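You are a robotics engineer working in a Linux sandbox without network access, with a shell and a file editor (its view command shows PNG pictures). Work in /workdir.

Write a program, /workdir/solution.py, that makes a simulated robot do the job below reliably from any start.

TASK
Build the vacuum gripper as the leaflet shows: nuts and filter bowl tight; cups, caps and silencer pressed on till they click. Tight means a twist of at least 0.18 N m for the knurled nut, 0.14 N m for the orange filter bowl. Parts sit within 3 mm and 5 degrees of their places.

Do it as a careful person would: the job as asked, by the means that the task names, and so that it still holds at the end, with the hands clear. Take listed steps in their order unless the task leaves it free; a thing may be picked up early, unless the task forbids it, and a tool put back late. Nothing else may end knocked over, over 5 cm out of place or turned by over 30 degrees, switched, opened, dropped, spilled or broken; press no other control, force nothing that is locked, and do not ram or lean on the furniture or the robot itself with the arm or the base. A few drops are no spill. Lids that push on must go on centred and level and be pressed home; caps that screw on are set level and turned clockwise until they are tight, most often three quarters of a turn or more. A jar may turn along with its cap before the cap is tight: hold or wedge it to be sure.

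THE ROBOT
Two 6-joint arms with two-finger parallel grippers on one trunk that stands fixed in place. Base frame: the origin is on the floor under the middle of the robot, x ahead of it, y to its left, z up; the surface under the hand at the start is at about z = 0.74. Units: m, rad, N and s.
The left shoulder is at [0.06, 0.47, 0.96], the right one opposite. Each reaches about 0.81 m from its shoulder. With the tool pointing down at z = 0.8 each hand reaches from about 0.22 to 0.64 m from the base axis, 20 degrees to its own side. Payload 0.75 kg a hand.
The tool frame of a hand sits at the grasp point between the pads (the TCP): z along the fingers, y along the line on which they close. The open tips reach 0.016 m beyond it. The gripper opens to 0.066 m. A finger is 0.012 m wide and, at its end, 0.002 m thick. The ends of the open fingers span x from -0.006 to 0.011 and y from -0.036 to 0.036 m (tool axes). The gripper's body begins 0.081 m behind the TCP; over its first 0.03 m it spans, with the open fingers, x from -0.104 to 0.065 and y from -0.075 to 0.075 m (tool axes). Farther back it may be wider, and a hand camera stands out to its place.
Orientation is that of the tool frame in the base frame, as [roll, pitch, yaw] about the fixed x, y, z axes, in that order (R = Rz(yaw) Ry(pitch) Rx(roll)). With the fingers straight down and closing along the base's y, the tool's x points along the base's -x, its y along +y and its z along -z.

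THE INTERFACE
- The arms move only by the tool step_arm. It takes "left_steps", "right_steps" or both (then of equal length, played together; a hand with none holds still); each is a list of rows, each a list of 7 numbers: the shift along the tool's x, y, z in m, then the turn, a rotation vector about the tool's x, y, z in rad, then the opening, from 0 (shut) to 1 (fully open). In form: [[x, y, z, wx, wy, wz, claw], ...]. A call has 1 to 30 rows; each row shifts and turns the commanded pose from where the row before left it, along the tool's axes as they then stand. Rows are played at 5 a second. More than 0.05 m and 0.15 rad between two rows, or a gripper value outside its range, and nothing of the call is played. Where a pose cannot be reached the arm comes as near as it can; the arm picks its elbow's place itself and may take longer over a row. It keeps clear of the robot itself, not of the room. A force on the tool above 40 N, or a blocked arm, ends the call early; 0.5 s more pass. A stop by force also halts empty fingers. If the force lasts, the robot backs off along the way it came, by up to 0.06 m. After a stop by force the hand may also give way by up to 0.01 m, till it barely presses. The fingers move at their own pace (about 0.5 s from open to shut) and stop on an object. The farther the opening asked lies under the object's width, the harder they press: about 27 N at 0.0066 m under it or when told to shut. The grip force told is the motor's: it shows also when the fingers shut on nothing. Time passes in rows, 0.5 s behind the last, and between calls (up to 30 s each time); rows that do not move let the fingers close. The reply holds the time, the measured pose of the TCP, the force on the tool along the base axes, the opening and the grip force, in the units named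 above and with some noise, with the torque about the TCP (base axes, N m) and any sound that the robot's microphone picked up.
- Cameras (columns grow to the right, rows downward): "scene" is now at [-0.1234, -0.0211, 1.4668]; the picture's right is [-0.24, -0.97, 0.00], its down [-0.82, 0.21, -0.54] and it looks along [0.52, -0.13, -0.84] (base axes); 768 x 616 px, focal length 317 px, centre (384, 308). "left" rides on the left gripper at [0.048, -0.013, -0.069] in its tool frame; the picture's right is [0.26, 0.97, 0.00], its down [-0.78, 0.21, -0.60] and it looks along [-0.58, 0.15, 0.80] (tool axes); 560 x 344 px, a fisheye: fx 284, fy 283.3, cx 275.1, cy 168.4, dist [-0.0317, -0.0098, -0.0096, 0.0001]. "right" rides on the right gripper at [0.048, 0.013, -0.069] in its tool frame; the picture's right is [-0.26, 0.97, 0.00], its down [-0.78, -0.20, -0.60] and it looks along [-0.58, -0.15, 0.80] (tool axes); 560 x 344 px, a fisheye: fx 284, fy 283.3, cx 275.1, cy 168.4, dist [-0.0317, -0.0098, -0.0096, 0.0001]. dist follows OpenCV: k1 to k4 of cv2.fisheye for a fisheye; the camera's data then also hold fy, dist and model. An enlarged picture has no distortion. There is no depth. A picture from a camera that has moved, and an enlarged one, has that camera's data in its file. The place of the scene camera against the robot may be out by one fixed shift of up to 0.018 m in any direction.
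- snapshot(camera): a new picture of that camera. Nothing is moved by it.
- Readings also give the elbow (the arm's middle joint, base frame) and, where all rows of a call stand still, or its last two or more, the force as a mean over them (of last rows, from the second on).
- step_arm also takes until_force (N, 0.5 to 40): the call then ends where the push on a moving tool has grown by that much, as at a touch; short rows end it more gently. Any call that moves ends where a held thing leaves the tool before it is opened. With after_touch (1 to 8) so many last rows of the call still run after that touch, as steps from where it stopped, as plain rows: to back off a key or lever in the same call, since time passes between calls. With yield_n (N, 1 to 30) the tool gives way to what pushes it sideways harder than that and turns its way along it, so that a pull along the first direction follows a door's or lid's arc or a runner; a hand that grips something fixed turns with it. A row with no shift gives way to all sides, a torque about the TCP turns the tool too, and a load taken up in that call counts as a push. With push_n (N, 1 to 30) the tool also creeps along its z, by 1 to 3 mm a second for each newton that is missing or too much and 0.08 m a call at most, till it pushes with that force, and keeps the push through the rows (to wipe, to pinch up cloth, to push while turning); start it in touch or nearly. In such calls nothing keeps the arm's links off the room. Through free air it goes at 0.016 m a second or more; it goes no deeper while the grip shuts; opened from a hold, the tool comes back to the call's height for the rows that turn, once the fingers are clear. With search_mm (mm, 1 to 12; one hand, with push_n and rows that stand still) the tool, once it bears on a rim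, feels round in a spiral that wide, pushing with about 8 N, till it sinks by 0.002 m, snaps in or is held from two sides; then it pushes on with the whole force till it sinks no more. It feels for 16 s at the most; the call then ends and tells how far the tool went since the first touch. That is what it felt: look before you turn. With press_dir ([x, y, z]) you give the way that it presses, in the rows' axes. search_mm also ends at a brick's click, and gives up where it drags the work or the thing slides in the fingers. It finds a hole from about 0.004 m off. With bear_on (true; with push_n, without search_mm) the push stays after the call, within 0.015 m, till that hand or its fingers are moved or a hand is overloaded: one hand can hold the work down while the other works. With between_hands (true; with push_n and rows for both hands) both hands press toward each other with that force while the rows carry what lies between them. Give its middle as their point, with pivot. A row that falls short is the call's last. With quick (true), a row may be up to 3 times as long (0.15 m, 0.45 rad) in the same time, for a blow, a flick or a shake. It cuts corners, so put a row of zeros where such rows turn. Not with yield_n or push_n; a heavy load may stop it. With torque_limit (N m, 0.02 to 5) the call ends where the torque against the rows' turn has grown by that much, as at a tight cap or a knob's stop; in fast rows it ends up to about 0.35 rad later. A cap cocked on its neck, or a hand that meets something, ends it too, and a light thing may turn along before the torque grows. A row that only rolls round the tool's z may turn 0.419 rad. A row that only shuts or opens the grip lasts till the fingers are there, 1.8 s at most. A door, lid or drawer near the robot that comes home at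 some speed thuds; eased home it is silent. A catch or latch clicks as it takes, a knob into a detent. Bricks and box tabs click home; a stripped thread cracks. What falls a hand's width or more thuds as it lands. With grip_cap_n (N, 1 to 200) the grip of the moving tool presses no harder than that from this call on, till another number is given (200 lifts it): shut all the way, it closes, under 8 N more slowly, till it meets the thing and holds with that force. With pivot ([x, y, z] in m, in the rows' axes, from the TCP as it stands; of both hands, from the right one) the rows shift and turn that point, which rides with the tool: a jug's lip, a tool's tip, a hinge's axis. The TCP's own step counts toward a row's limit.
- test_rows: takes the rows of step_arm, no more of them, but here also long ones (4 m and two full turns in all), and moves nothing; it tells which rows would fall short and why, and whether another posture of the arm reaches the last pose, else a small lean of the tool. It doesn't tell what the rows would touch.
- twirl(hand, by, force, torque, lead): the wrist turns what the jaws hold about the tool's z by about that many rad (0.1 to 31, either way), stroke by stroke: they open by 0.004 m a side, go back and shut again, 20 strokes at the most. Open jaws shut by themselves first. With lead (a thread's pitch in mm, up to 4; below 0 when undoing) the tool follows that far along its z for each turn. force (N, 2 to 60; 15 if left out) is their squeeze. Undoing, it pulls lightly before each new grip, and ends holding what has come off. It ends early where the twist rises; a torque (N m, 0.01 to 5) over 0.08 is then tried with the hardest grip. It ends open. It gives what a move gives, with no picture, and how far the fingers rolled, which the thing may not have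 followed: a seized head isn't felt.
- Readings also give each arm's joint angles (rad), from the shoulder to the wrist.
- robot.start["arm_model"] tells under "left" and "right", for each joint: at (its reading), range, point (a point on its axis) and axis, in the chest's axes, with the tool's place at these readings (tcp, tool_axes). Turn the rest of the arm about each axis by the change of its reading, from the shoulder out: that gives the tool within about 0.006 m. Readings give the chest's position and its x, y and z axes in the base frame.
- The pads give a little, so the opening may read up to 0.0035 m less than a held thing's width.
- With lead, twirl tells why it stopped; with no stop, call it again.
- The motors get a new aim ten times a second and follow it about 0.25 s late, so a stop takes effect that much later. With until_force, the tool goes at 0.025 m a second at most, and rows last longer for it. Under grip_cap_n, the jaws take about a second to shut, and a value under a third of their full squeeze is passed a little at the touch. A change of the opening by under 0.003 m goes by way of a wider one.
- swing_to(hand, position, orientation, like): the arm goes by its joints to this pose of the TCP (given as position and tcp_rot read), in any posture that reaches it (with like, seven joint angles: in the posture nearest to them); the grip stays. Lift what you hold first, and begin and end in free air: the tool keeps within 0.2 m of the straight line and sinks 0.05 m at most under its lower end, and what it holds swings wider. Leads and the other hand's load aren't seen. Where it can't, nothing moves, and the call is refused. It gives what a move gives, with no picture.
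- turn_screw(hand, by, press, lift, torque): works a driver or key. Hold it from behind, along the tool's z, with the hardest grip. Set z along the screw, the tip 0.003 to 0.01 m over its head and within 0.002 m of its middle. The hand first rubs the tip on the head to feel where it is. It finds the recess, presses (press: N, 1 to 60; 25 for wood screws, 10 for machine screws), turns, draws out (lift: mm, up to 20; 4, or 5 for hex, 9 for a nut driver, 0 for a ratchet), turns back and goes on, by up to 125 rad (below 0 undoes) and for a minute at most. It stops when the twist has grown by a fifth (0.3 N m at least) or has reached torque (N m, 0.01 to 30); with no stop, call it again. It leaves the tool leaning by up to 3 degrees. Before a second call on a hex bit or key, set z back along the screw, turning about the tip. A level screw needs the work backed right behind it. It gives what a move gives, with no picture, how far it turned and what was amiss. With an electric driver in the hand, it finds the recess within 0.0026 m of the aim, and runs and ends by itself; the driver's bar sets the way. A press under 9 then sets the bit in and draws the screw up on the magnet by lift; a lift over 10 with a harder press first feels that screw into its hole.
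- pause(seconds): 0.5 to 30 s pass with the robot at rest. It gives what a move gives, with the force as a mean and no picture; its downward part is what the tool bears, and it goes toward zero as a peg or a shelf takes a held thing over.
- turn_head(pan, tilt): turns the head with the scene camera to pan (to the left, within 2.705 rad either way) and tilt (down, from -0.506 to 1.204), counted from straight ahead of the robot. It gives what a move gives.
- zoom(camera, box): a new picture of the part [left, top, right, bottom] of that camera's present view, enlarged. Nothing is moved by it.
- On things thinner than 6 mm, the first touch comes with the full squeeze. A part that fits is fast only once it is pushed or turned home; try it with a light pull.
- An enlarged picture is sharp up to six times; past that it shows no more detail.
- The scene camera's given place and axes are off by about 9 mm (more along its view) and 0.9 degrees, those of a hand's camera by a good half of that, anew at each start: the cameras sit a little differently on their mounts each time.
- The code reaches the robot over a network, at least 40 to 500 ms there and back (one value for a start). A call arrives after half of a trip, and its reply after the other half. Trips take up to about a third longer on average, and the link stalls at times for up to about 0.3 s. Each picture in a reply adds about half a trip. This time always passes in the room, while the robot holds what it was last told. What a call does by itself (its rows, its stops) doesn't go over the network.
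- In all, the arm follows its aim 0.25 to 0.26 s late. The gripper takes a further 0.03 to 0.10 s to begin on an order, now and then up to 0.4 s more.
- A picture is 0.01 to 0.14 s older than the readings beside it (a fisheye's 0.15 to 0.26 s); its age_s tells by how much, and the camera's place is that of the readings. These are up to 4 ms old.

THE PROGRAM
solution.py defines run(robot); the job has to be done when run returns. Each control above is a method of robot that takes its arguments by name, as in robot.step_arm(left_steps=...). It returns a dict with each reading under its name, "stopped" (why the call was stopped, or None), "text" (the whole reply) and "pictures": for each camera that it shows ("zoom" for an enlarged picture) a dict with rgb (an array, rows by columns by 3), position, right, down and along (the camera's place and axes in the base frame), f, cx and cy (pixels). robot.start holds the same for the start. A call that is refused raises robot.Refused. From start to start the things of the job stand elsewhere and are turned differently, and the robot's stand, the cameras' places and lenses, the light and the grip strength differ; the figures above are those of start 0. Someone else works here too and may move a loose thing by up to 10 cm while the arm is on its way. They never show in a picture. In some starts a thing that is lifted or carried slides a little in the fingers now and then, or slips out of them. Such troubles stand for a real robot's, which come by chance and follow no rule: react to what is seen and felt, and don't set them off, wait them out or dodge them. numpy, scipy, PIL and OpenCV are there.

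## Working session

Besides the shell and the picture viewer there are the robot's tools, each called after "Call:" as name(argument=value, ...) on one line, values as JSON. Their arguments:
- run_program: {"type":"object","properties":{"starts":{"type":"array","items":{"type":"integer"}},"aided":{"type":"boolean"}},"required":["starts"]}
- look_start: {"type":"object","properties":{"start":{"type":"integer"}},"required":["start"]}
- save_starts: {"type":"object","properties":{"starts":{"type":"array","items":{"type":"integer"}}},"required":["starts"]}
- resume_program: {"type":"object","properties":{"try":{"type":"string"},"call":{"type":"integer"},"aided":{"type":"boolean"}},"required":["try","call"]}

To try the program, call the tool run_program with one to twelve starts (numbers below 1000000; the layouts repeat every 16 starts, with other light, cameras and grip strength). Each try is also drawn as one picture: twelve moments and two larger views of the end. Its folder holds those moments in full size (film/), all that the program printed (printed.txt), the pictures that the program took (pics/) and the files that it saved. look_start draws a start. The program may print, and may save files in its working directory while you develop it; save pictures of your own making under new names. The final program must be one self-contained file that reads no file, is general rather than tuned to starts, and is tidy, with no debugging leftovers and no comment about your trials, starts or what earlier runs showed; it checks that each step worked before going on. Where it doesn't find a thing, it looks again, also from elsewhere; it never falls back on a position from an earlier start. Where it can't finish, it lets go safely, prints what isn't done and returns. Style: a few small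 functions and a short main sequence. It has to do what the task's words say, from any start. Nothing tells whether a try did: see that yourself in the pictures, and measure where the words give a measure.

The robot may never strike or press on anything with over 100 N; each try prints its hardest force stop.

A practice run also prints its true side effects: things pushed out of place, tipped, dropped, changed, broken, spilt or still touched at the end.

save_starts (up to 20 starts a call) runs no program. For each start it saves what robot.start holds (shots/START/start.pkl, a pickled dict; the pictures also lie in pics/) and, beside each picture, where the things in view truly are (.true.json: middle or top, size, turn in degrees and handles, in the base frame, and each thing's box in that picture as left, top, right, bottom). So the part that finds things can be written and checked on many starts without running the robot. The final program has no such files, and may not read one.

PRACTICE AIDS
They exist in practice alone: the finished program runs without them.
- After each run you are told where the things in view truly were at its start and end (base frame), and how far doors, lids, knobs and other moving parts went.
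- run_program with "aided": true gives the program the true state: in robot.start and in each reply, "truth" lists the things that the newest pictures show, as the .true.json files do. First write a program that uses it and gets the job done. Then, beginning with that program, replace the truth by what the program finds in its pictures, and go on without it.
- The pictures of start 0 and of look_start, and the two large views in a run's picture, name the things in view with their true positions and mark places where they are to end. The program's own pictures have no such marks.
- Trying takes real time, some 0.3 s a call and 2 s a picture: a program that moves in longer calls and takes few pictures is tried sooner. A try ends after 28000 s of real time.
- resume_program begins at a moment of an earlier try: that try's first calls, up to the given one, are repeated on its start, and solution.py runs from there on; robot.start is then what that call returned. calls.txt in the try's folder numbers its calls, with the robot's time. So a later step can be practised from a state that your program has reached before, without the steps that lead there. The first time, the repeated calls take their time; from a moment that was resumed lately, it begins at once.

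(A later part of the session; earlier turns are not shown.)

```bash
cd /workdir/dev; cat geo.py model.py
```

```text
import contextlib
import copy
import itertools

import cv2
import numpy as np
from scipy.spatial import ConvexHull
from scipy.spatial.transform import Rotation

MM = 0.001
UP = np.array([0.0, 0.0, 1.0])


# ---------------------------------------------------------------- geometry

def unit(v):
    v = np.asarray(v, float)
    return v / (np.linalg.norm(v, axis=-1, keepdims=True) + 1e-12)


def distance(a, b):
    return np.linalg.norm(a - b, axis=-1)


def rot(v):
    v = np.array(v, float)
    return Rotation.from_rotvec(v.reshape(-1, 3)).as_matrix().reshape(*v.shape, 3)


def about(axis, angle):
    """Rotations about the x, y or z axis (0, 1, 2)."""
    return rot(np.multiply.outer(angle, np.eye(3)[axis]))


def rotvec(R):
    return Rotation.from_matrix(R).as_rotvec()


def frame(R=None, p=(0, 0, 0)):
    R = np.eye(3) if R is None else R
    T = np.zeros((*R.shape[:-2], 4, 4))
    T[..., :3, :3], T[..., :3, 3], T[..., 3, 3] = R, p, 1
    return T


def inv(T):
    return np.linalg.inv(T)


def apply(T, P):
    return np.asarray(P) @ T[:3, :3].T + T[:3, 3]


def shifted(T, shift):
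    return frame(None, shift) @ T


def grid(*axes):
    return np.stack(np.meshgrid(*axes, indexing="ij"), -1).reshape(-1, len(axes))


def steps(span, step):
    return step * np.arange(-round(span / step), round(span / step) + 1)


def nudge(T, x):
    """T shifted by x[:3] and turned about its own origin by x[3:], both in the outer axes."""
    return frame(rot(x[3:]) @ T[:3, :3], T[:3, 3] + x[:3])


def gap(A, B):
    """The x for which nudge(A, x) is B."""
    return np.r_[B[:3, 3] - A[:3, 3], rotvec(B[:3, :3] @ A[:3, :3].T)]


def turn_between(a, b):
    """The rotation vector of the shortest turn from direction a to direction b."""
    c = np.cross(a, b)
    if np.linalg.norm(c) < 1e-9:
        return np.zeros(3) if np.dot(a, b) > 0 else np.pi * unit(np.cross(a, [0.6, 0.8, 0.01]))
    return unit(c) * np.arctan2(np.linalg.norm(c), np.dot(a, b))


def along(axis, p):
    """A frame at p whose z is the given axis."""
    return frame(rot(turn_between(UP, axis)), p)


def doubt_in(R, shift, turn):
    """A covariance in a camera's axes, from how far a thing may shift along and turn about the axes R."""
    axes = np.kron(np.eye(2), R)
    return axes @ np.diag(np.r_[shift, turn] ** 2) @ axes.T


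class View:
    """One picture with its lens; T is the camera's pose as the robot reads it."""

    def __init__(self, pic):
        self.rgb = np.asarray(pic["rgb"], np.float32)
        axes = np.column_stack([pic["right"], pic["down"], pic["along"]])
        self.T = frame(Rotation.from_matrix(axes).as_matrix(), pic["position"])
        self.f = np.array([pic["f"], pic.get("fy", pic["f"])])
        self.c = np.array([pic["cx"], pic["cy"]]) - 0.5
        self.k = pic["dist"] if pic.get("model") == "fisheye" else None
        self.smooth = {}

    def bend(self, angle):
        return angle * np.polyval([*self.k[::-1], 1.0], angle ** 2)

    def project(self, P):
        P = np.asarray(P, float)
        if self.k is None:
            return P[..., :2] / np.maximum(P[..., 2:], 1e-4) * self.f + self.c
        r = np.linalg.norm(P[..., :2], axis=-1, keepdims=True) + 1e-12
        return P[..., :2] / r * self.bend(np.minimum(np.arctan2(r, P[..., 2:]), 1.2)) * self.f + self.c

    def rays(self, uv):
        m = (np.asarray(uv, float) - self.c) / self.f
        r = np.linalg.norm(m, axis=-1, keepdims=True) + 1e-12
        if self.k is None:
            angle = np.arctan(r)
        else:
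            table = np.linspace(0, 1.25, 400)
            angle = np.interp(r, self.bend(table), table)
        return np.concatenate([m / r * np.sin(angle), np.cos(angle)], axis=-1)

    def holds(self, uv, margin=3):
        h, w = self.rgb.shape[:2]
        ok = (uv[..., 0] > margin) & (uv[..., 0] < w - 1 - margin) & (uv[..., 1] > margin) & (uv[..., 1] < h - 1 - margin)
        return ok if self.k is None else ok & (np.linalg.norm((uv - self.c) / self.f, axis=-1) < 0.95)

    def colours(self, uv, blur=0.7):
        if blur not in self.smooth:
            self.smooth[blur] = cv2.GaussianBlur(self.rgb, (0, 0), blur)
        flat = np.asarray(uv, np.float32).reshape(-1, 2)
        grid = np.resize(flat, (len(flat) // 1000 + 1, 1000, 2))
        out = cv2.remap(self.smooth[blur], grid, None, cv2.INTER_LINEAR, borderMode=cv2.BORDER_REPLICATE)
        return out.reshape(-1, 3)[:len(flat)].reshape(*np.shape(uv)[:-1], 3)


class Solid:
    """A turned shape about z. Its profile (radius, height in mm) runs from the foot round the outside to the top and
    down any bore; corners listed in `faint` make no edge worth following."""

    CELL = 0.1 * MM

    def __init__(self, profile, faint=()):
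        self.profile = np.array(profile, float) * MM
        self.faint = faint
        self.radius = self.profile[:, 0].max()
        self.low, self.high = self.profile[:, 1].min(), self.profile[:, 1].max()
        self.middle = np.array([0, 0, (self.low + self.high) / 2])
        self.reach = np.hypot(self.radius, (self.high - self.low) / 2)
        cells = np.round((self.profile - [0, self.low]) / self.CELL).astype(np.int32) + [0, 4]
        filled = cv2.fillPoly(np.zeros(cells.max(0)[::-1] + 5, np.uint8), [cells], 1)
        self.filled = cv2.erode(filled, np.ones((3, 3), np.uint8)) > 0

    def contains(self, P):
        r = np.round(np.hypot(P[..., 0], P[..., 1]) / self.CELL).astype(int)
        z = np.round((P[..., 2] - self.low) / self.CELL).astype(int) + 4
        return self.filled[np.clip(z, 0, self.filled.shape[0] - 1), np.minimum(r, self.filled.shape[1] - 1)]

    def hides(self, P, eye):
        """Which of the points P this shape hides from the eye."""
        d = unit(eye - P)
        nearest = ((self.middle - P) * d).sum(1)
        miss = np.linalg.norm(P + nearest[:, None] * d - self.middle, axis=1)
        near = (miss < self.reach) & (nearest > -self.reach)
        start = np.maximum(nearest[near] - self.reach, 0.3 * MM)
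        s = np.linspace(start, nearest[near] + self.reach, 60).T
        hidden = np.zeros(len(P), bool)
        hidden[near] = self.contains(P[near, None] + s[..., None] * d[near, None]).any(1)
        return hidden

    def edges(self, eye, step):
        """Points on the rims and outlines that the eye sees, and the direction of the edge at each."""
        points, tangents = [], []
        for i, (r, z) in enumerate(self.profile):
            if r > 0 and i not in self.faint:
                t = np.linspace(0, 2 * np.pi, max(12, int(2 * np.pi * r / step)), endpoint=False)
                points.append(np.column_stack([r * np.cos(t), r * np.sin(t), z + 0 * t]))
                tangents.append(np.column_stack([-np.sin(t), np.cos(t), 0 * t]))
        rho, phi = np.hypot(eye[0], eye[1]) + 1e-9, np.arctan2(eye[1], eye[0])
        for (r0, z0), (r1, z1) in zip(self.profile, self.profile[1:]):
            if z1 - z0 < 1.5 * MM:
                continue
            cos = (r0 + (r1 - r0) * (eye[2] - z0) / (z1 - z0)) / rho
            if abs(cos) < 1:
                n = max(2, int(np.hypot(r1 - r0, z1 - z0) / step))
                s = (np.arange(n)[:, None] + 0.5) / n
                for t in phi + np.arccos(cos) * np.array([-1, 1]):
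                    a, b = (np.array([r * np.cos(t), r * np.sin(t), z]) for r, z in ((r0, z0), (r1, z1)))
                    points.append(a + s * (b - a))
                    tangents.append(np.tile(unit(b - a), (n, 1)))
        P, D = np.vstack(points), np.vstack(tangents)
        seen = ~self.hides(P, eye)
        return P[seen], D[seen]


def line_edges(corners, step):
    points, tangents = [], []
    for a, b in zip(corners, corners[1:]):
        n = max(2, int(np.linalg.norm(b - a) / step))
        points.append(a + (np.arange(n)[:, None] + 0.5) / n * (b - a))
        tangents.append(np.tile(unit(b - a), (n, 1)))
    return np.vstack(points), np.vstack(tangents)


def edge_normals(view, P, D):
    uv = view.project(P)
    t = unit(view.project(P + 1e-4 * D) - uv)
    return uv, np.column_stack([-t[:, 1], t[:, 0]])


def edge_strength(view, uv, normals, reach, blur=0.7):
    """How sharply the colour changes across each edge point, at half-pixel steps up to `reach` either side."""
    offsets = np.arange(-reach, reach + 0.01, 0.5)
    wide = np.r_[offsets[0] - 0.5, offsets, offsets[-1] + 0.5]
    c = view.colours(uv[:, None] + wide[None, :, None] * normals[:, None], blur)
    return offsets, np.linalg.norm(c[:, 2:] - c[:, :-2], axis=2)


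def nearest_edges(view, uv, normals, spread):
    """For each point: the offset in pixels of the likeliest edge along its normal, and a weight from 0 to 1."""
    offsets, g = edge_strength(view, uv, normals, np.ceil(2.5 * spread) + 1, 0.7 if spread < 3 else 1.2)
    peak = (g[:, 1:-1] >= g[:, :-2]) & (g[:, 1:-1] > g[:, 2:])
    merit = np.tanh(g[:, 1:-1] / 25) * peak * np.exp(-0.5 * (offsets[1:-1] / (1.5 * spread)) ** 2)
    k = merit.argmax(1) + 1
    a, b, c = (g[np.arange(len(g)), k + i] for i in (-1, 0, 1))
    fine = np.clip(0.25 * (a - c) / np.minimum(a - 2 * b + c, -1e-6), -0.3, 0.3)
    return offsets[k] + fine, np.clip((b - 4) / 12, 0, 1) * (merit.max(1) > 0)
from geo import *

# ---------------------------------------------------------------- the things, in mm

PLATE_TOP, MAT_TOP, TABLE_TOP = 0.766, 0.748, 0.740
STUDS = [(x, y) for y in (38, -38) for x in (-75, 75)]
NIPPLES = [(0, 44), (0, -44)]
FILTER, EXHAUST = (-28, 0), (30, 0)

STUD = Solid([(0, 0.2), (4.83, 0.2), (4.83, 14.57), (4.95, 14.57), (4.95, 28.07), (3.5, 29.85), (3.5, 38.36), (2.4, 40),
              (1.6, 40), (0, 40)], faint=(2,))
SCREW = Solid([(0, 0), (5.35, 0), (4.3, 0.55), (0, 0.55)])
NIPPLE = Solid([(0, 0), (6.5, 0), (6.5, 1.4), (6.5, 2.8), (6.5, 4.2), (4.2, 4.2), (4.2, 11.37), (3, 12.92), (1.86, 12.92),
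                (0, 12.92)], faint=(1, 2, 3, 4, 5))
BOSS = Solid([(0, 0.2), (13.5, 0.2), (13.5, 7.1), (12.7, 7.92), (8.26, 7.92), (7.45, 7.1), (7.45, 0.3), (0, 0.3)])
PORT = Solid([(0, 0.2), (8, 0.2), (8, 7.27), (7, 7.75), (7, 10.4), (4.26, 10.5), (3.7, 9.5), (3.7, 3), (0, 3)], faint=(6, 7))
FITTINGS = [(solid, np.array([x, y, 0]) * MM) for solid, places in (
    (STUD, STUDS), (SCREW, [(x, y) for x in (-40, 40) for y in (-48, 48)]), (NIPPLE, NIPPLES), (BOSS, [FILTER]),
    (PORT, [EXHAUST])) for x, y in places]
PLATE_HALF = np.array([99.28, 59.08]) * MM
MAT_MIDDLE, MAT_HALF = np.array([0, -47.5]) * MM, np.array([398, 158.5]) * MM
PEGS = np.array([(x, y, 4.2, 6) for x in (-230, -170) for y in (53, -11)] + [(-300, 23.5, 11.5, 6), (200, -156, 8.5, 10)]
                + [(x, y, 3, 7) for x in (174.5, 252) for y in (63, -13.5)]) * MM
LABEL = grid([-66, 66], [-198, -178], [-18]) * MM
MAT_COLOUR = np.array([95, 125, 146])
PITCH, PAD = 1.5 * MM, 10.5 * MM
FINGER_OUTLINE = np.array([(-15.54, 2.79, -15), (-4.84, -0.28, 15.8), (4.84, -0.13, 16.2), (4.84, 1.4, 16.29),
                           (9.09, 11.08, -5)]) * MM


class Kind:
    """A kind of part. `hold` is the height at which to grip it. `heights` are those of its foot over the plate where it
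    clears all at its seat, where it would stop if it missed its fitting, where it rests when put on, and where it is
    home. `colour` gives the ranges of log(red / green), log(blue / green) and log(green / the mat's green)."""

    def __init__(self, name, solid, seats, hold, heights, colour, clicks=False, twist=0.0, either_way=False):
        self.name, self.solid, self.hold, self.width = name, solid, hold * MM, 2 * solid.radius
        self.seats = np.array([(x, y, heights[3]) for x, y in seats]) * MM
        self.clear, self.rim, self.thread = (np.array(heights[:3]) - heights[3]) * MM
        self.colour, self.clicks, self.twist, self.either_way = np.array(colour), clicks, twist, either_way


CARTRIDGE = Kind("filter cartridge", Solid([(0, 0), (6, 0), (7, 1), (7, 25), (6, 26), (0, 26)], faint=(1, 4)),
                 [FILTER], 20, (8, 8, 0.2, 0.2), [(-0.06, 0.04), (-0.05, 0.1), (-0.1, 2)], either_way=True)
BOWL = Kind("filter bowl",
            Solid([(14, 0), (17.4, 0), (17.4, 12), (17, 12), (17, 31), (14, 33), (0, 33), (0, 30), (14, 30)], faint=(3, 8)),
            [FILTER], 23, (26, 9, 4.7, 0.2), [(0.18, 0.7), (-1.3, -0.4), (-0.7, 2)], twist=0.14)
SPACER = Kind("spacer", Solid([(5.3, 0), (9.4, 0), (9.4, 15.6), (9, 16), (5.75, 16), (5.3, 15.5)], faint=(0, 2, 5)),
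              STUDS, 10, (40, 40, 0, 0), [(-3, -0.35), (0.4, 3), (-2.5, 2)], either_way=True)
NUT = Kind("nut", Solid([(5.2, 0), (8, 0), (8, 3), (13.25, 3), (13.25, 12), (5.2, 12)], faint=(0, 1, 2)),
           STUDS, 8.5, (40, 40, 25, 16), [(-0.15, 0.16), (-0.8, -0.1), (-0.7, 2)], twist=0.18)
CAP = Kind("cap", Solid([(4.45, 0), (7.95, 0), (7.95, 14.5), (6.45, 16), (0, 16), (0, 10), (4.45, 10)], faint=(6,)),
           NIPPLES, 10, (13, 13, 4, 4), [(0.7, 3), (-0.25, 0.3), (-2, 2)], clicks=True)
SILENCER = Kind("silencer",
                Solid([(0, 0), (3.7, 0), (3.7, 8), (7, 8), (8, 9.4), (8, 33.8), (6.55, 36), (0, 36)], faint=(2, 3)),
                [EXHAUST], 26, (10.5, 10.5, 1.5, 1.5), [(0.2, 0.38), (-0.6, -0.33), (-1.3, -0.15)], clicks=True)
CUP = Kind("cup", Solid([(4.2, 0), (8, 0), (8.65, 0.7), (8.65, 9.4), (18, 12.9), (18, 14), (12, 17.7), (20, 24.6), (20, 26),
                         (18.9, 26), (11, 19.5), (3.65, 18)], faint=(1, 9)),
           STUDS, 24, (40, 40, 30, 30), [(-0.2, 0.2), (0.05, 0.5), (-4, -0.7)], clicks=True)
KINDS = [CARTRIDGE, BOWL, SPACER, NUT, CAP, SILENCER, CUP]


def plate_edges(eye, step, solids=FITTINGS):
    corners = np.array([(-1, -1), (1, -1), (1, 1), (-1, 1), (-1, -1)]) * PLATE_HALF
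    found = [line_edges(np.column_stack([corners, np.full(5, -0.9 * MM)]), 3 * step)]
    for solid, p in solids:
        P, D = solid.edges(eye - p, step)
        found.append((P + p, D))
    P, D = (np.vstack(x) for x in zip(*found))
    seen = np.ones(len(P), bool)
    for solid, p in solids:
        if solid.high > 3 * MM:
            seen &= ~solid.hides(P - p, eye - p)
    return P[seen], D[seen]


def finger_edges(width):
    """The outline of both fingertips, running so that each edge's normal in a picture points out of the finger."""
    P, D = line_edges(FINGER_OUTLINE + [0, width / 2, 0], 0.7 * MM)
    return np.vstack([P, P * [1, -1, 1]]), np.vstack([-D, D * [1, -1, 1]])


def finger_blocks(width):
    """Each finger as two convex blocks: their corners in the hand's frame."""
    tip = [(x, y, 16.3) for x in (-4.9, 4.9) for y in (-0.3, 1.4)] + [(x, y, -45) for x in (-26, 17) for y in (5.7, 29)]
    root = [(x, y, z) for x, z in ((-24, -40), (14, -24), (27, -30), (33, -45), (33, -80), (-30, -80)) for y in (5.5, 29)]
    return [(np.array(block) * MM + [0, width / 2, 0]) * [1, side, 1] for block in (tip, root) for side in (1, -1)]


def past_fingers(P, eye, width):
    """Which points (in the hand's frame) the eye sees past the fingers."""
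    free = np.ones(len(P), bool)
    for block, margin in zip(finger_blocks(width), np.array([0.3, 0.3, -4, -4]) * MM):
        planes = ConvexHull(block).equations
        start, slope = planes[:, :3] @ eye + planes[:, 3] - margin, (P - eye) @ planes[:, :3].T
        with np.errstate(divide="ignore", invalid="ignore"):
            crossing = -start / slope
        free &= np.where(slope < 0, crossing, 0).max(1) > np.where(slope >= 0, crossing, 1).min(1).clip(max=1)
    return free


def hand_points(width, camera_side):
    """Points all over the underside of the hand, and how far each is to keep from other things."""
    def lining(corners):
        hull = ConvexHull(corners)
        pairs = {tuple(sorted(face[[i, i - 1]])) for face in hull.simplices for i in range(3)}
        return np.vstack([line_edges(corners[list(pair)], 7 * MM)[0] for pair in pairs] + [corners])

    boxes = [((-33, 33), (-75, 75), (-105, -81)), ((-106, -58), (-24, 24), (-150, -100)), ((-35, 35), (-32, 32), (-210, -130))]
    camera = [(x, 13 * camera_side + y, z) for x, z in ((56, -63), (39, -75), (67, -79), (52, -92)) for y in (-12, 12)]
    P = np.vstack([lining(block) for block in finger_blocks(width) + [grid(*box) * MM for box in boxes] + [np.array(camera) * MM]])
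    P = P[np.unique(np.round(P / (6 * MM)), axis=0, return_index=True)[1]]
    P = np.vstack([P, *(block[:4] for block in finger_blocks(width)[:2])])
    return P, np.interp(P[:, 2], [-0.1, -0.05, 0.016], [0.012, 0.006, 0.0005])
```

```bash
cd /workdir/dev; cat sight.py arm.py
```

```text
from model import *

# ---------------------------------------------------------------- fitting shapes to pictures


def fit_edges(view, edges, T, spreads, sigma, free=None):
    """Move the pose T (thing in the camera's axes) till the thing's edges lie on those of the picture.

    Gives the pose, the share of edge points that found their edge, and the pose's covariance."""
    prior, weight = T, np.linalg.inv(sigma) if np.ndim(sigma) == 2 else np.diag(1 / np.asarray(sigma, float) ** 2)
    for spread in spreads:
        P, D = edges(inv(T)[:3, 3])
        P, D = apply(T, P), D @ T[:3, :3].T
        uv, n = edge_normals(view, P, D)
        use = view.holds(uv) & (P[:, 2] > 0.01) & (True if free is None else free(P))
        if use.sum() < 15:
            return prior, 0.0, np.linalg.inv(weight)
        P, uv, n = P[use], uv[use], n[use]
        r, sure = nearest_edges(view, uv, n, spread)
        slope = np.column_stack([((view.project(P + e) - uv) * n).sum(1) for e in 1e-5 * np.eye(3)]) / 1e-5
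        J = np.hstack([slope, np.cross(P - T[:3, 3], slope)])
        x, x0 = np.zeros(6), gap(T, prior)
        for _ in range(5):
            w = sure / (1 + ((r - J @ x) / (0.7 * spread)) ** 2) ** 2 / spread ** 2 / 4
            H = J.T @ (J * w[:, None]) + weight
            x = np.linalg.solve(H, J.T @ (w * r) + weight @ x0)
        T = nudge(T, x)
    return T, np.mean((np.abs(r - J @ x) < spreads[-1]) * sure), np.linalg.inv(H)


def best_moves(view, P, D, moves, blur, count=1):
    """Of the given moves (4 x 4 each), those that best lay the edge points P on the picture's edges, each in its own way."""
    uv, n = edge_normals(view, P, D)
    use = view.holds(uv, -30)
    if not use.any():
        return moves[:1]
    uv = view.project(np.einsum("tij,pj->tpi", moves[:, :3, :3], P[use], optimize=True) + moves[:, None, :3, 3])
    across = n[use] * max(1, 0.7 * blur)
    step = np.linalg.norm(view.colours(uv + across, blur) - view.colours(uv - across, blur), axis=2)
    score, best = (np.tanh(step / 25) * view.holds(uv)).sum(1), []
    for _ in range(count):
        best.append(score.argmax())
        score[((uv - uv[best[-1]]) ** 2).sum((1, 2)) <= use.sum() * (4 * blur) ** 2] = -1
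    return moves[best]


def fit_fingers(view, width, mount):
    """The camera's true pose in the frame of the fingers, from their dark tips in its picture."""
    P, D = finger_edges(width)
    T = inv(mount)
    shifts = grid(*[steps(0.02, 0.0018)] * 3)
    _, n = edge_normals(view, apply(T, P[::3]), D[::3] @ T[:3, :3].T)
    uv = view.project(apply(T, P[::3]) + shifts[:, None])
    outside, inside = (view.colours(uv + side * 4 * n, 2.0).max(2) + 10 for side in (1, -1))
    score, fits = np.tanh(np.log(outside / inside)).mean(1), []
    for _ in range(5):
        shift = shifts[score.argmax()]
        score[np.linalg.norm(shifts - shift, axis=1) < 0.003] = -1
        fits.append(fit_edges(view, lambda eye: (P, D), nudge(T, np.r_[shift, 0, 0, 0]), [7, 5, 4, 3, 2, 1.5, 1, 1],
                              [0.005] * 3 + [0.008] * 3))
    T, share, _ = max(fits, key=lambda fit: fit[1])
    return inv(T), share


def top_view(view, eye, z, xs, ys):
    """The level plane at height z as the view shows it, over the grid xs by ys."""
    uv = view.project(apply(inv(eye), grid(xs, ys, [z])))
    return (view.colours(uv) * view.holds(uv)[:, None]).reshape(len(xs), len(ys), 3)


def find_plate(view):
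    """Roughly, the plate's pose in the scene camera's axes: a grey oblong on the blue-green mat."""
    eye, cell = view.T, 0.002
    xs, ys = np.arange(0.2, 0.8, cell), np.arange(-0.6, 0.6, cell)
    rgb = top_view(view, eye, PLATE_TOP, xs, ys)
    teal = (rgb[..., 1] + rgb[..., 2] - 2 * rgb[..., 0]) / (rgb.sum(2) + 30)
    teal = np.float32(teal > 0.6 * np.percentile(teal, 85))
    found = []
    for yaw in steps(0.6, 0.05) - np.pi / 2:
        local = np.abs(grid(steps(0.14, cell), steps(0.14, cell)) @ rot([0, 0, yaw])[:2, :2])
        out = (local - PLATE_HALF).max(1).reshape(141, 141)
        inner, ring = (out < 0) & (out > -0.02), (out > 0) & (out < 0.025)
        score = cv2.filter2D(teal, -1, ring / ring.sum() - inner / inner.sum(), borderType=cv2.BORDER_CONSTANT)
        i, j = np.unravel_index(score.argmax(), score.shape)
        found.append((score.max(), yaw, xs[i], ys[j]))
    _, yaw, x, y = max(found)
    return inv(eye) @ frame(rot([0, 0, yaw]), [x, y, PLATE_TOP])


def seek_plate(view, T, solids, turn, shift, free=None):
    """Fit the plate from a guess T that may be off by the angle `turn`, as the camera sees it, and by `shift`."""
    ray, pixel, fits = unit(T[:3, 3]), np.linalg.norm(T[:3, 3]) / view.f[0], []
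    across, axes = steps(turn, 3 / view.f[0]), along(ray, 0)[:3, :3]
    moves = frame(rot(grid(across, across, steps(max(turn, 0.03), 0.035)) @ axes.T))
    for way in (np.zeros(3), *axes.T[::-1], *-axes.T[::-1]):
        guess = shifted(T, shift * way)
        guess = frame(rot(turn_between(guess[:3, 3], ray))) @ guess
        P, D = plate_edges(inv(guess)[:3, 3], 6 * pixel, solids)
        for move in best_moves(view, apply(guess, P), D @ guess[:3, :3].T, moves, 1.5, 3):
            fits.append(fit_edges(view, lambda eye: plate_edges(eye, 3 * pixel, solids), move @ guess,
                                  [8, 8, 6, 6, 4, 4, 3, 2, 1.5, 1, 1], [0.02] * 3 + [max(0.015, turn / 2)] * 3, free))
            if fits[-1][1] > 0.65:
                return fits[-1]
    return max(fits, key=lambda fit: fit[1])


def shifts_in(R, xs, ys, zs):
    """All these shifts along the axes R, as moves."""
    shifts = grid(xs, ys, zs) @ R.T
    return frame(np.tile(np.eye(3), (len(shifts), 1, 1)), shifts)


def seek_shape(view, edges, T, moves, doubt, free):
    """Fit a shape from a guess T that may be off by any of the moves; `doubt` is how far it may then stray."""
    pixel = np.linalg.norm(T[:3, 3]) / view.f[0]
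    P, D = edges(inv(T)[:3, 3], MM)
    P, D = apply(T, P), D @ T[:3, :3].T
    blur = max(1.5, round(0.4 * MM / pixel, 1))
    T = best_moves(view, P[free(P)], D[free(P)], moves, blur)[0] @ T
    return fit_edges(view, lambda eye: edges(eye, 2.5 * pixel), T, blur * np.array([2.5, 2, 1.5, 1, 0.8, 0.7]), doubt, free)
from sight import *

# ---------------------------------------------------------------- the arms

JOINTS = [0, 1, 3, 4, 5, 6]
SAFE_HEIGHT, WIDE_OPEN = 0.885, 0.066
MIDDLE = frame(None, [0.5, 0, PLATE_TOP])
DRAG = np.array([0.0022, 0.0145, 0.005, 0.002, 0.002, 0.002])


class Trouble(Exception):
    """A step did not go as it should."""


def tool_axes(heading, tilt, roll=0.0):
    """Fingers down, then tipped forward by `tilt` toward `heading`; the camera is on the side of the shoulder."""
    return about(2, heading) @ about(1, np.pi - tilt) @ about(2, roll)


class Chain:
    """An arm as waist, dip of the upper arm, bend of the elbow, and roll, pitch and roll of the wrist."""

    def __init__(self, model, chest):
        points = np.array([*model["point"], model["tcp"]])[[1, 3, 5, 7]] + chest
        self.shoulder, self.links = points[0], np.linalg.norm(np.diff(points, axis=0), axis=1)
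        self.signs = np.where([1, 0, 0, 1, 0, 1], np.sign(model["axis"][0][2]), 1)
        at = np.array(model["at"])[JOINTS] * self.signs
        self.zero = at - self.joints(frame(np.transpose(model["tool_axes"]), points[3]), at[3])
        self.zero[3:] = 0
        self.low, self.high = np.array(model["range"])[JOINTS].T - self.zero
        self.least = np.where(np.arange(6) == 2, 0.3, self.low + 0.01)

    def pose(self, q):
        upper = about(2, q[0]) @ about(1, q[1])
        fore = upper @ about(1, q[2])
        R = fore @ about(0, q[3]) @ about(1, q[4]) @ about(0, q[5]) @ about(1, np.pi / 2)
        return frame(R, self.shoulder + self.links @ [upper[:, 0], fore[:, 0], R[:, 2]])

    def joints(self, T, roll=0.0):
        """The joints for one pose or many, with the forearm rolled less than a quarter turn from `roll`."""
        a, b, c = self.links
        x, y, z = np.moveaxis(T[..., :3, 3] - c * T[..., :3, 2] - self.shoulder, -1, 0)
        bend = np.arccos(np.clip((x * x + y * y + z * z - a * a - b * b) / (2 * a * b), -1, 1))
        waist, dip = np.arctan2(y, x), -np.arctan2(z, np.hypot(x, y)) - np.arctan2(b * np.sin(bend), a + b * np.cos(bend))
        W = about(1, -dip - bend) @ about(2, -waist) @ T[..., :3, :3] @ about(1, -np.pi / 2)
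        s = np.where(np.cos(np.arctan2(W[..., 1, 0], -W[..., 2, 0]) - roll) > 0, 1, -1)
        return np.stack([waist, dip, bend, np.arctan2(s * W[..., 1, 0], -s * W[..., 2, 0]),
                         s * np.arccos(np.clip(W[..., 0, 0], -1, 1)), np.arctan2(s * W[..., 0, 1], s * W[..., 0, 2])], -1)


class Arm:
    """One arm with its camera. Poses are those of the real fingers in the bench's frame: the arm learns how they
    differ from its readings (a shift of its foot, an offset in each joint, a shift of the hand) from the plate."""

    def __init__(self, robot, side):
        self.robot, self.side, self.sounds, self.front = robot, side, "", 0.5
        self.load = self.held = self.last_view = None
        self.trace = []  # dev
        self.chain = Chain(robot.start["arm_model"][side], robot.start["chest position"])
        self.errors = np.r_[np.zeros(12), 0.0033, 0, -0.001, np.zeros(3)]
        self.doubt = np.diag(np.r_[0.02, 0.02, 0.008, 0.005, 0.005, 0.02, 0.01, 0.01, 0.01, 0.04, 0.04, 0.03,
                                   [0.002] * 3, [0.008] * 3] ** 2)
        self.note(robot.start)
        self.aim, self.sag, self.opening = self.q, np.array([0, -0.021, -0.009, 0, 0, 0]), WIDE_OPEN
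        self.lens = View(robot.start["pictures"][side])
        self.mount = inv(self.hand) @ self.lens.T
        outward = np.sign(self.chain.shoulder[1])
        self.parking = frame(tool_axes(0.4 * outward, 0), [0.3, 0.58 * outward, 1.02])

    def note(self, reply):
        axes = Rotation.from_euler("xyz", reply[self.side + "_tcp_rot"]).as_matrix()
        roll = reply[self.side + "_joint angles"][4] * self.chain.signs[3]
        self.q = self.chain.joints(frame(axes, reply[self.side + "_position"]), roll)
        self.width, self.torque = reply[self.side + "_gripper_width"], reply[self.side + "_ft_torque"]
        self.sounds += " ".join(line for line in reply["text"].splitlines() if "heard" in line)
        self.force = np.array(reply[self.side + "_contact_force"])  # dev

    @staticmethod
    def foot(errors):
        return nudge(MIDDLE, errors[:6]) @ inv(MIDDLE)

    def hand_at(self, q, errors=None):
        errors = self.errors if errors is None else errors
        return self.foot(errors) @ self.chain.pose(q + errors[6:12]) @ nudge(np.eye(4), errors[12:])

    def joints_for(self, hand, roll=0.0):
        tool = inv(self.foot(self.errors)) @ hand @ inv(nudge(np.eye(4), self.errors[12:]))
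        return self.chain.joints(tool, roll) - self.errors[6:12]

    @property
    def hand(self):
        return self.hand_at(self.q)

    @property
    def eye(self):
        return self.hand @ self.mount

    @property
    def shoulder(self):
        return apply(self.foot(self.errors), self.chain.shoulder)

    @property
    def clicked(self):
        return self.sounds.rfind("snap") > self.sounds.rfind("pop")

    def holds(self, kind):
        return abs(self.width - kind.width + 0.0015) < 0.004

    def strain(self, hands):
        """How awkward each pose is for the arm: 0 at ease, 1 at the edge of what it can hold well."""
        q = self.joints_for(hands)
        spare = np.minimum(self.chain.high - q, q - self.chain.low) / [0.3, 0.1, 0.3, 0.3, 0.3, 0.3]
        bend, roll, pitch = np.moveaxis(q[..., 2:5], -1, 0)
        return np.max([1.4 - spare.min(-1), (0.75 - bend) / 0.27, (abs(roll) - 0.6) / 0.7, (0.7 - pitch) / 0.35, 0 * bend], axis=0)

    def within_reach(self, hand, front=np.inf):
        """The pose, drawn back toward the shoulder as far as the reach requires, and till it is short of x = front."""
        wrist = apply(hand, [0, 0, -self.chain.links[2]]) - self.shoulder
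        out = unit(wrist * [1, 1, 0])
        return shifted(hand, -out * max(0, wrist @ out - np.sqrt(0.588 ** 2 - wrist[2] ** 2), (hand[0, 3] - front) / abs(out[0])))

    def raised(self, hand, height=SAFE_HEIGHT):
        return self.within_reach(shifted(hand, UP * max(0, height - hand[2, 3])))

    def miss(self, hand):
        return gap(self.hand, hand)

    def learn(self, plate, seen, doubt):
        """Take in that the camera sees the plate at the pose `seen`, with that covariance."""
        def surprise(errors):
            return gap(inv(self.hand_at(self.q, errors) @ self.mount) @ plate, seen)

        self.doubt += np.diag(np.r_[3e-4, 3e-4, 1e-4, 0, 0, 1e-3, [4e-4] * 3, [1.5e-3] * 3, np.zeros(6)] ** 2)
        noise = doubt + np.diag(np.r_[[1.5e-4] * 3, [1.5e-3] * 3] ** 2)
        errors = self.errors
        for _ in range(3):
            left = surprise(errors)
            J = np.column_stack([left - surprise(errors + e) for e in 1e-5 * np.eye(18)]) / 1e-5
            gain = self.doubt @ J.T @ np.linalg.inv(J @ self.doubt @ J.T + noise)
            errors = self.errors + gain @ (left + J @ (errors - self.errors))
        self.errors, self.doubt = errors, self.doubt - gain @ J @ self.doubt

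    def swing(self, hand):
        """Go by the joints to the pose, if there is such a way. After it the motors' aim is exactly known."""
        aim = self.joints_for(hand) + self.sag
        T, like = self.chain.pose(aim), np.insert((aim + self.chain.zero) * self.chain.signs, 2, 0)
        with contextlib.suppress(self.robot.Refused):
            self.note(self.robot.swing_to(hand=self.side, position=T[:3, 3].tolist(), like=like.tolist(),
                                          orientation=Rotation.from_matrix(T[:3, :3]).as_euler("xyz").tolist()))
            self.aim = aim

    def play(self, aims, pace=0.2, **options):
        """Send the motors through these joint aims on straight lines."""
        rows, T, turn = [], self.chain.pose(self.aim), 0.42 if options.get("quick") else 0.14
        for q in aims:
            start, way = T, gap(T, self.chain.pose(q))
            n = int(max(np.linalg.norm(way[:3]) / (0.2 * pace), np.linalg.norm(way[3:]) / turn)) + 1
            for i in range(1, n + 1):
                row = inv(T) @ nudge(start, way * i / n)
                rows.append([*row[:3, 3].tolist(), *rotvec(row[:3, :3]).tolist(), float(min(1, self.opening / WIDE_OPEN))])
                T = T @ row
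        for i in range(0, len(rows), 30):
            reply = self.robot.step_arm(**{self.side + "_steps": rows[i:i + 30]}, **options)
            self.note(reply)
            if reply["stopped"] or "out of reach" in reply["text"]:
                self.aim = self.q
                raise Trouble(reply["stopped"] or "a pose was out of reach")
        self.aim = aims[-1]

    def move(self, *hands, **options):
        """Go through these poses, allowing for the sag of the joints and for the friction that drags on them."""
        aims, q = [], self.q
        for hand in hands:
            start, q = q, self.joints_for(hand, q[3])
            lag = self.sag + DRAG * np.clip((q - start) / 0.001, -1, 1)
            aims += [q + lag] if aims else [start + lag, q + lag]
        self.play(np.clip(aims, self.chain.least, self.chain.high - 0.01), **options)

    def allow(self, hand, share):
        """Put this share of what the joints are short of the pose down to their sag."""
        self.sag = np.clip(self.sag + share * (self.joints_for(hand, self.q[3]) - self.q), -0.07, 0.07)

    def lift(self, by, pace=0.1):
        self.move(self.raised(self.hand, self.hand[2, 3] + by), pace=pace)

    def travel(self, goal):
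        """Up, across and down to the goal, keeping short of what stands behind the mat."""
        up, down = self.raised(self.hand), self.raised(goal)
        start, end = self.joints_for(up), self.joints_for(down)
        across = np.linspace(start, end, int(np.abs(end - start).max() / 0.15) + 2)
        across = [self.within_reach(self.raised(self.hand_at(q)), self.front) for q in across] if len(across) > 2 else []
        self.move(self.raised(self.hand, min(SAFE_HEIGHT, self.hand[2, 3] + 0.04)), up, *across, down, goal)
        self.allow(goal, 0.7)

    def park(self):
        if distance(self.hand[:3, 3], self.parking[:3, 3]) > 0.07:
            self.travel(self.parking)
            self.swing(self.parking)

    def settle(self, hand, within):
        for _ in range(6):
            if np.linalg.norm(self.miss(hand)[:3] * [1, 1, 0.4]) < within:
                break
            self.move(hand, pace=0.05)
            self.allow(hand, 0.6)
            self.trace.append(self.miss(hand))  # dev

    def lower(self, hand, step, push=0.006):
        """Creep straight down to the pose, till a click, or till the hand stays `push` above where it is sent.

        Gives the height that is left."""
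        level = left = -self.miss(hand)[2]
        while left > 0.0007 and left - level < push and not self.clicked:
            level -= np.clip(left, 0.001, step)
            self.move(shifted(hand, level * UP), pace=0.04)
            left = -self.miss(hand)[2]
            self.allow(shifted(hand, left * UP), 0.5 if left - level < 0.005 else 0)
            self.trace.append(np.r_[self.miss(hand)[:3], level, self.force[2] / 1000])  # dev
        return left

    def grip(self, opening):
        self.opening = opening
        self.play([self.aim])

    def snapshot(self):
        self.play([self.aim])
        return View(self.robot.snapshot(camera=self.side)["pictures"][self.side])

    def zoom(self, middle, size):
        self.play([self.aim])
        u, v = np.clip(middle, size / 2, np.array(self.lens.rgb.shape[1::-1]) - size / 2)
        box = [float(x) for x in (u - size / 2, v - size / 2, u + size / 2, v + size / 2)]
        return View(self.robot.zoom(camera=self.side, box=box)["pictures"]["zoom"])

    def close_up(self, p, radius):
        p = apply(inv(self.eye), p)
        return self.zoom(self.lens.project(p), min(330, 2 * self.lens.f[0] * radius / np.linalg.norm(p)))

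    def sees(self, P):
        """Which points, in the camera's axes, are not behind the fingers."""
        return past_fingers(apply(self.mount, P), self.mount[:3, 3], self.width)

    def sees_past_load(self, P):
        if self.load is None:
            return self.sees(P)
        eye = inv(self.held) @ self.mount
        return self.sees(P) & ~self.load.kind.solid.hides(apply(eye, P), eye[:3, 3])
```

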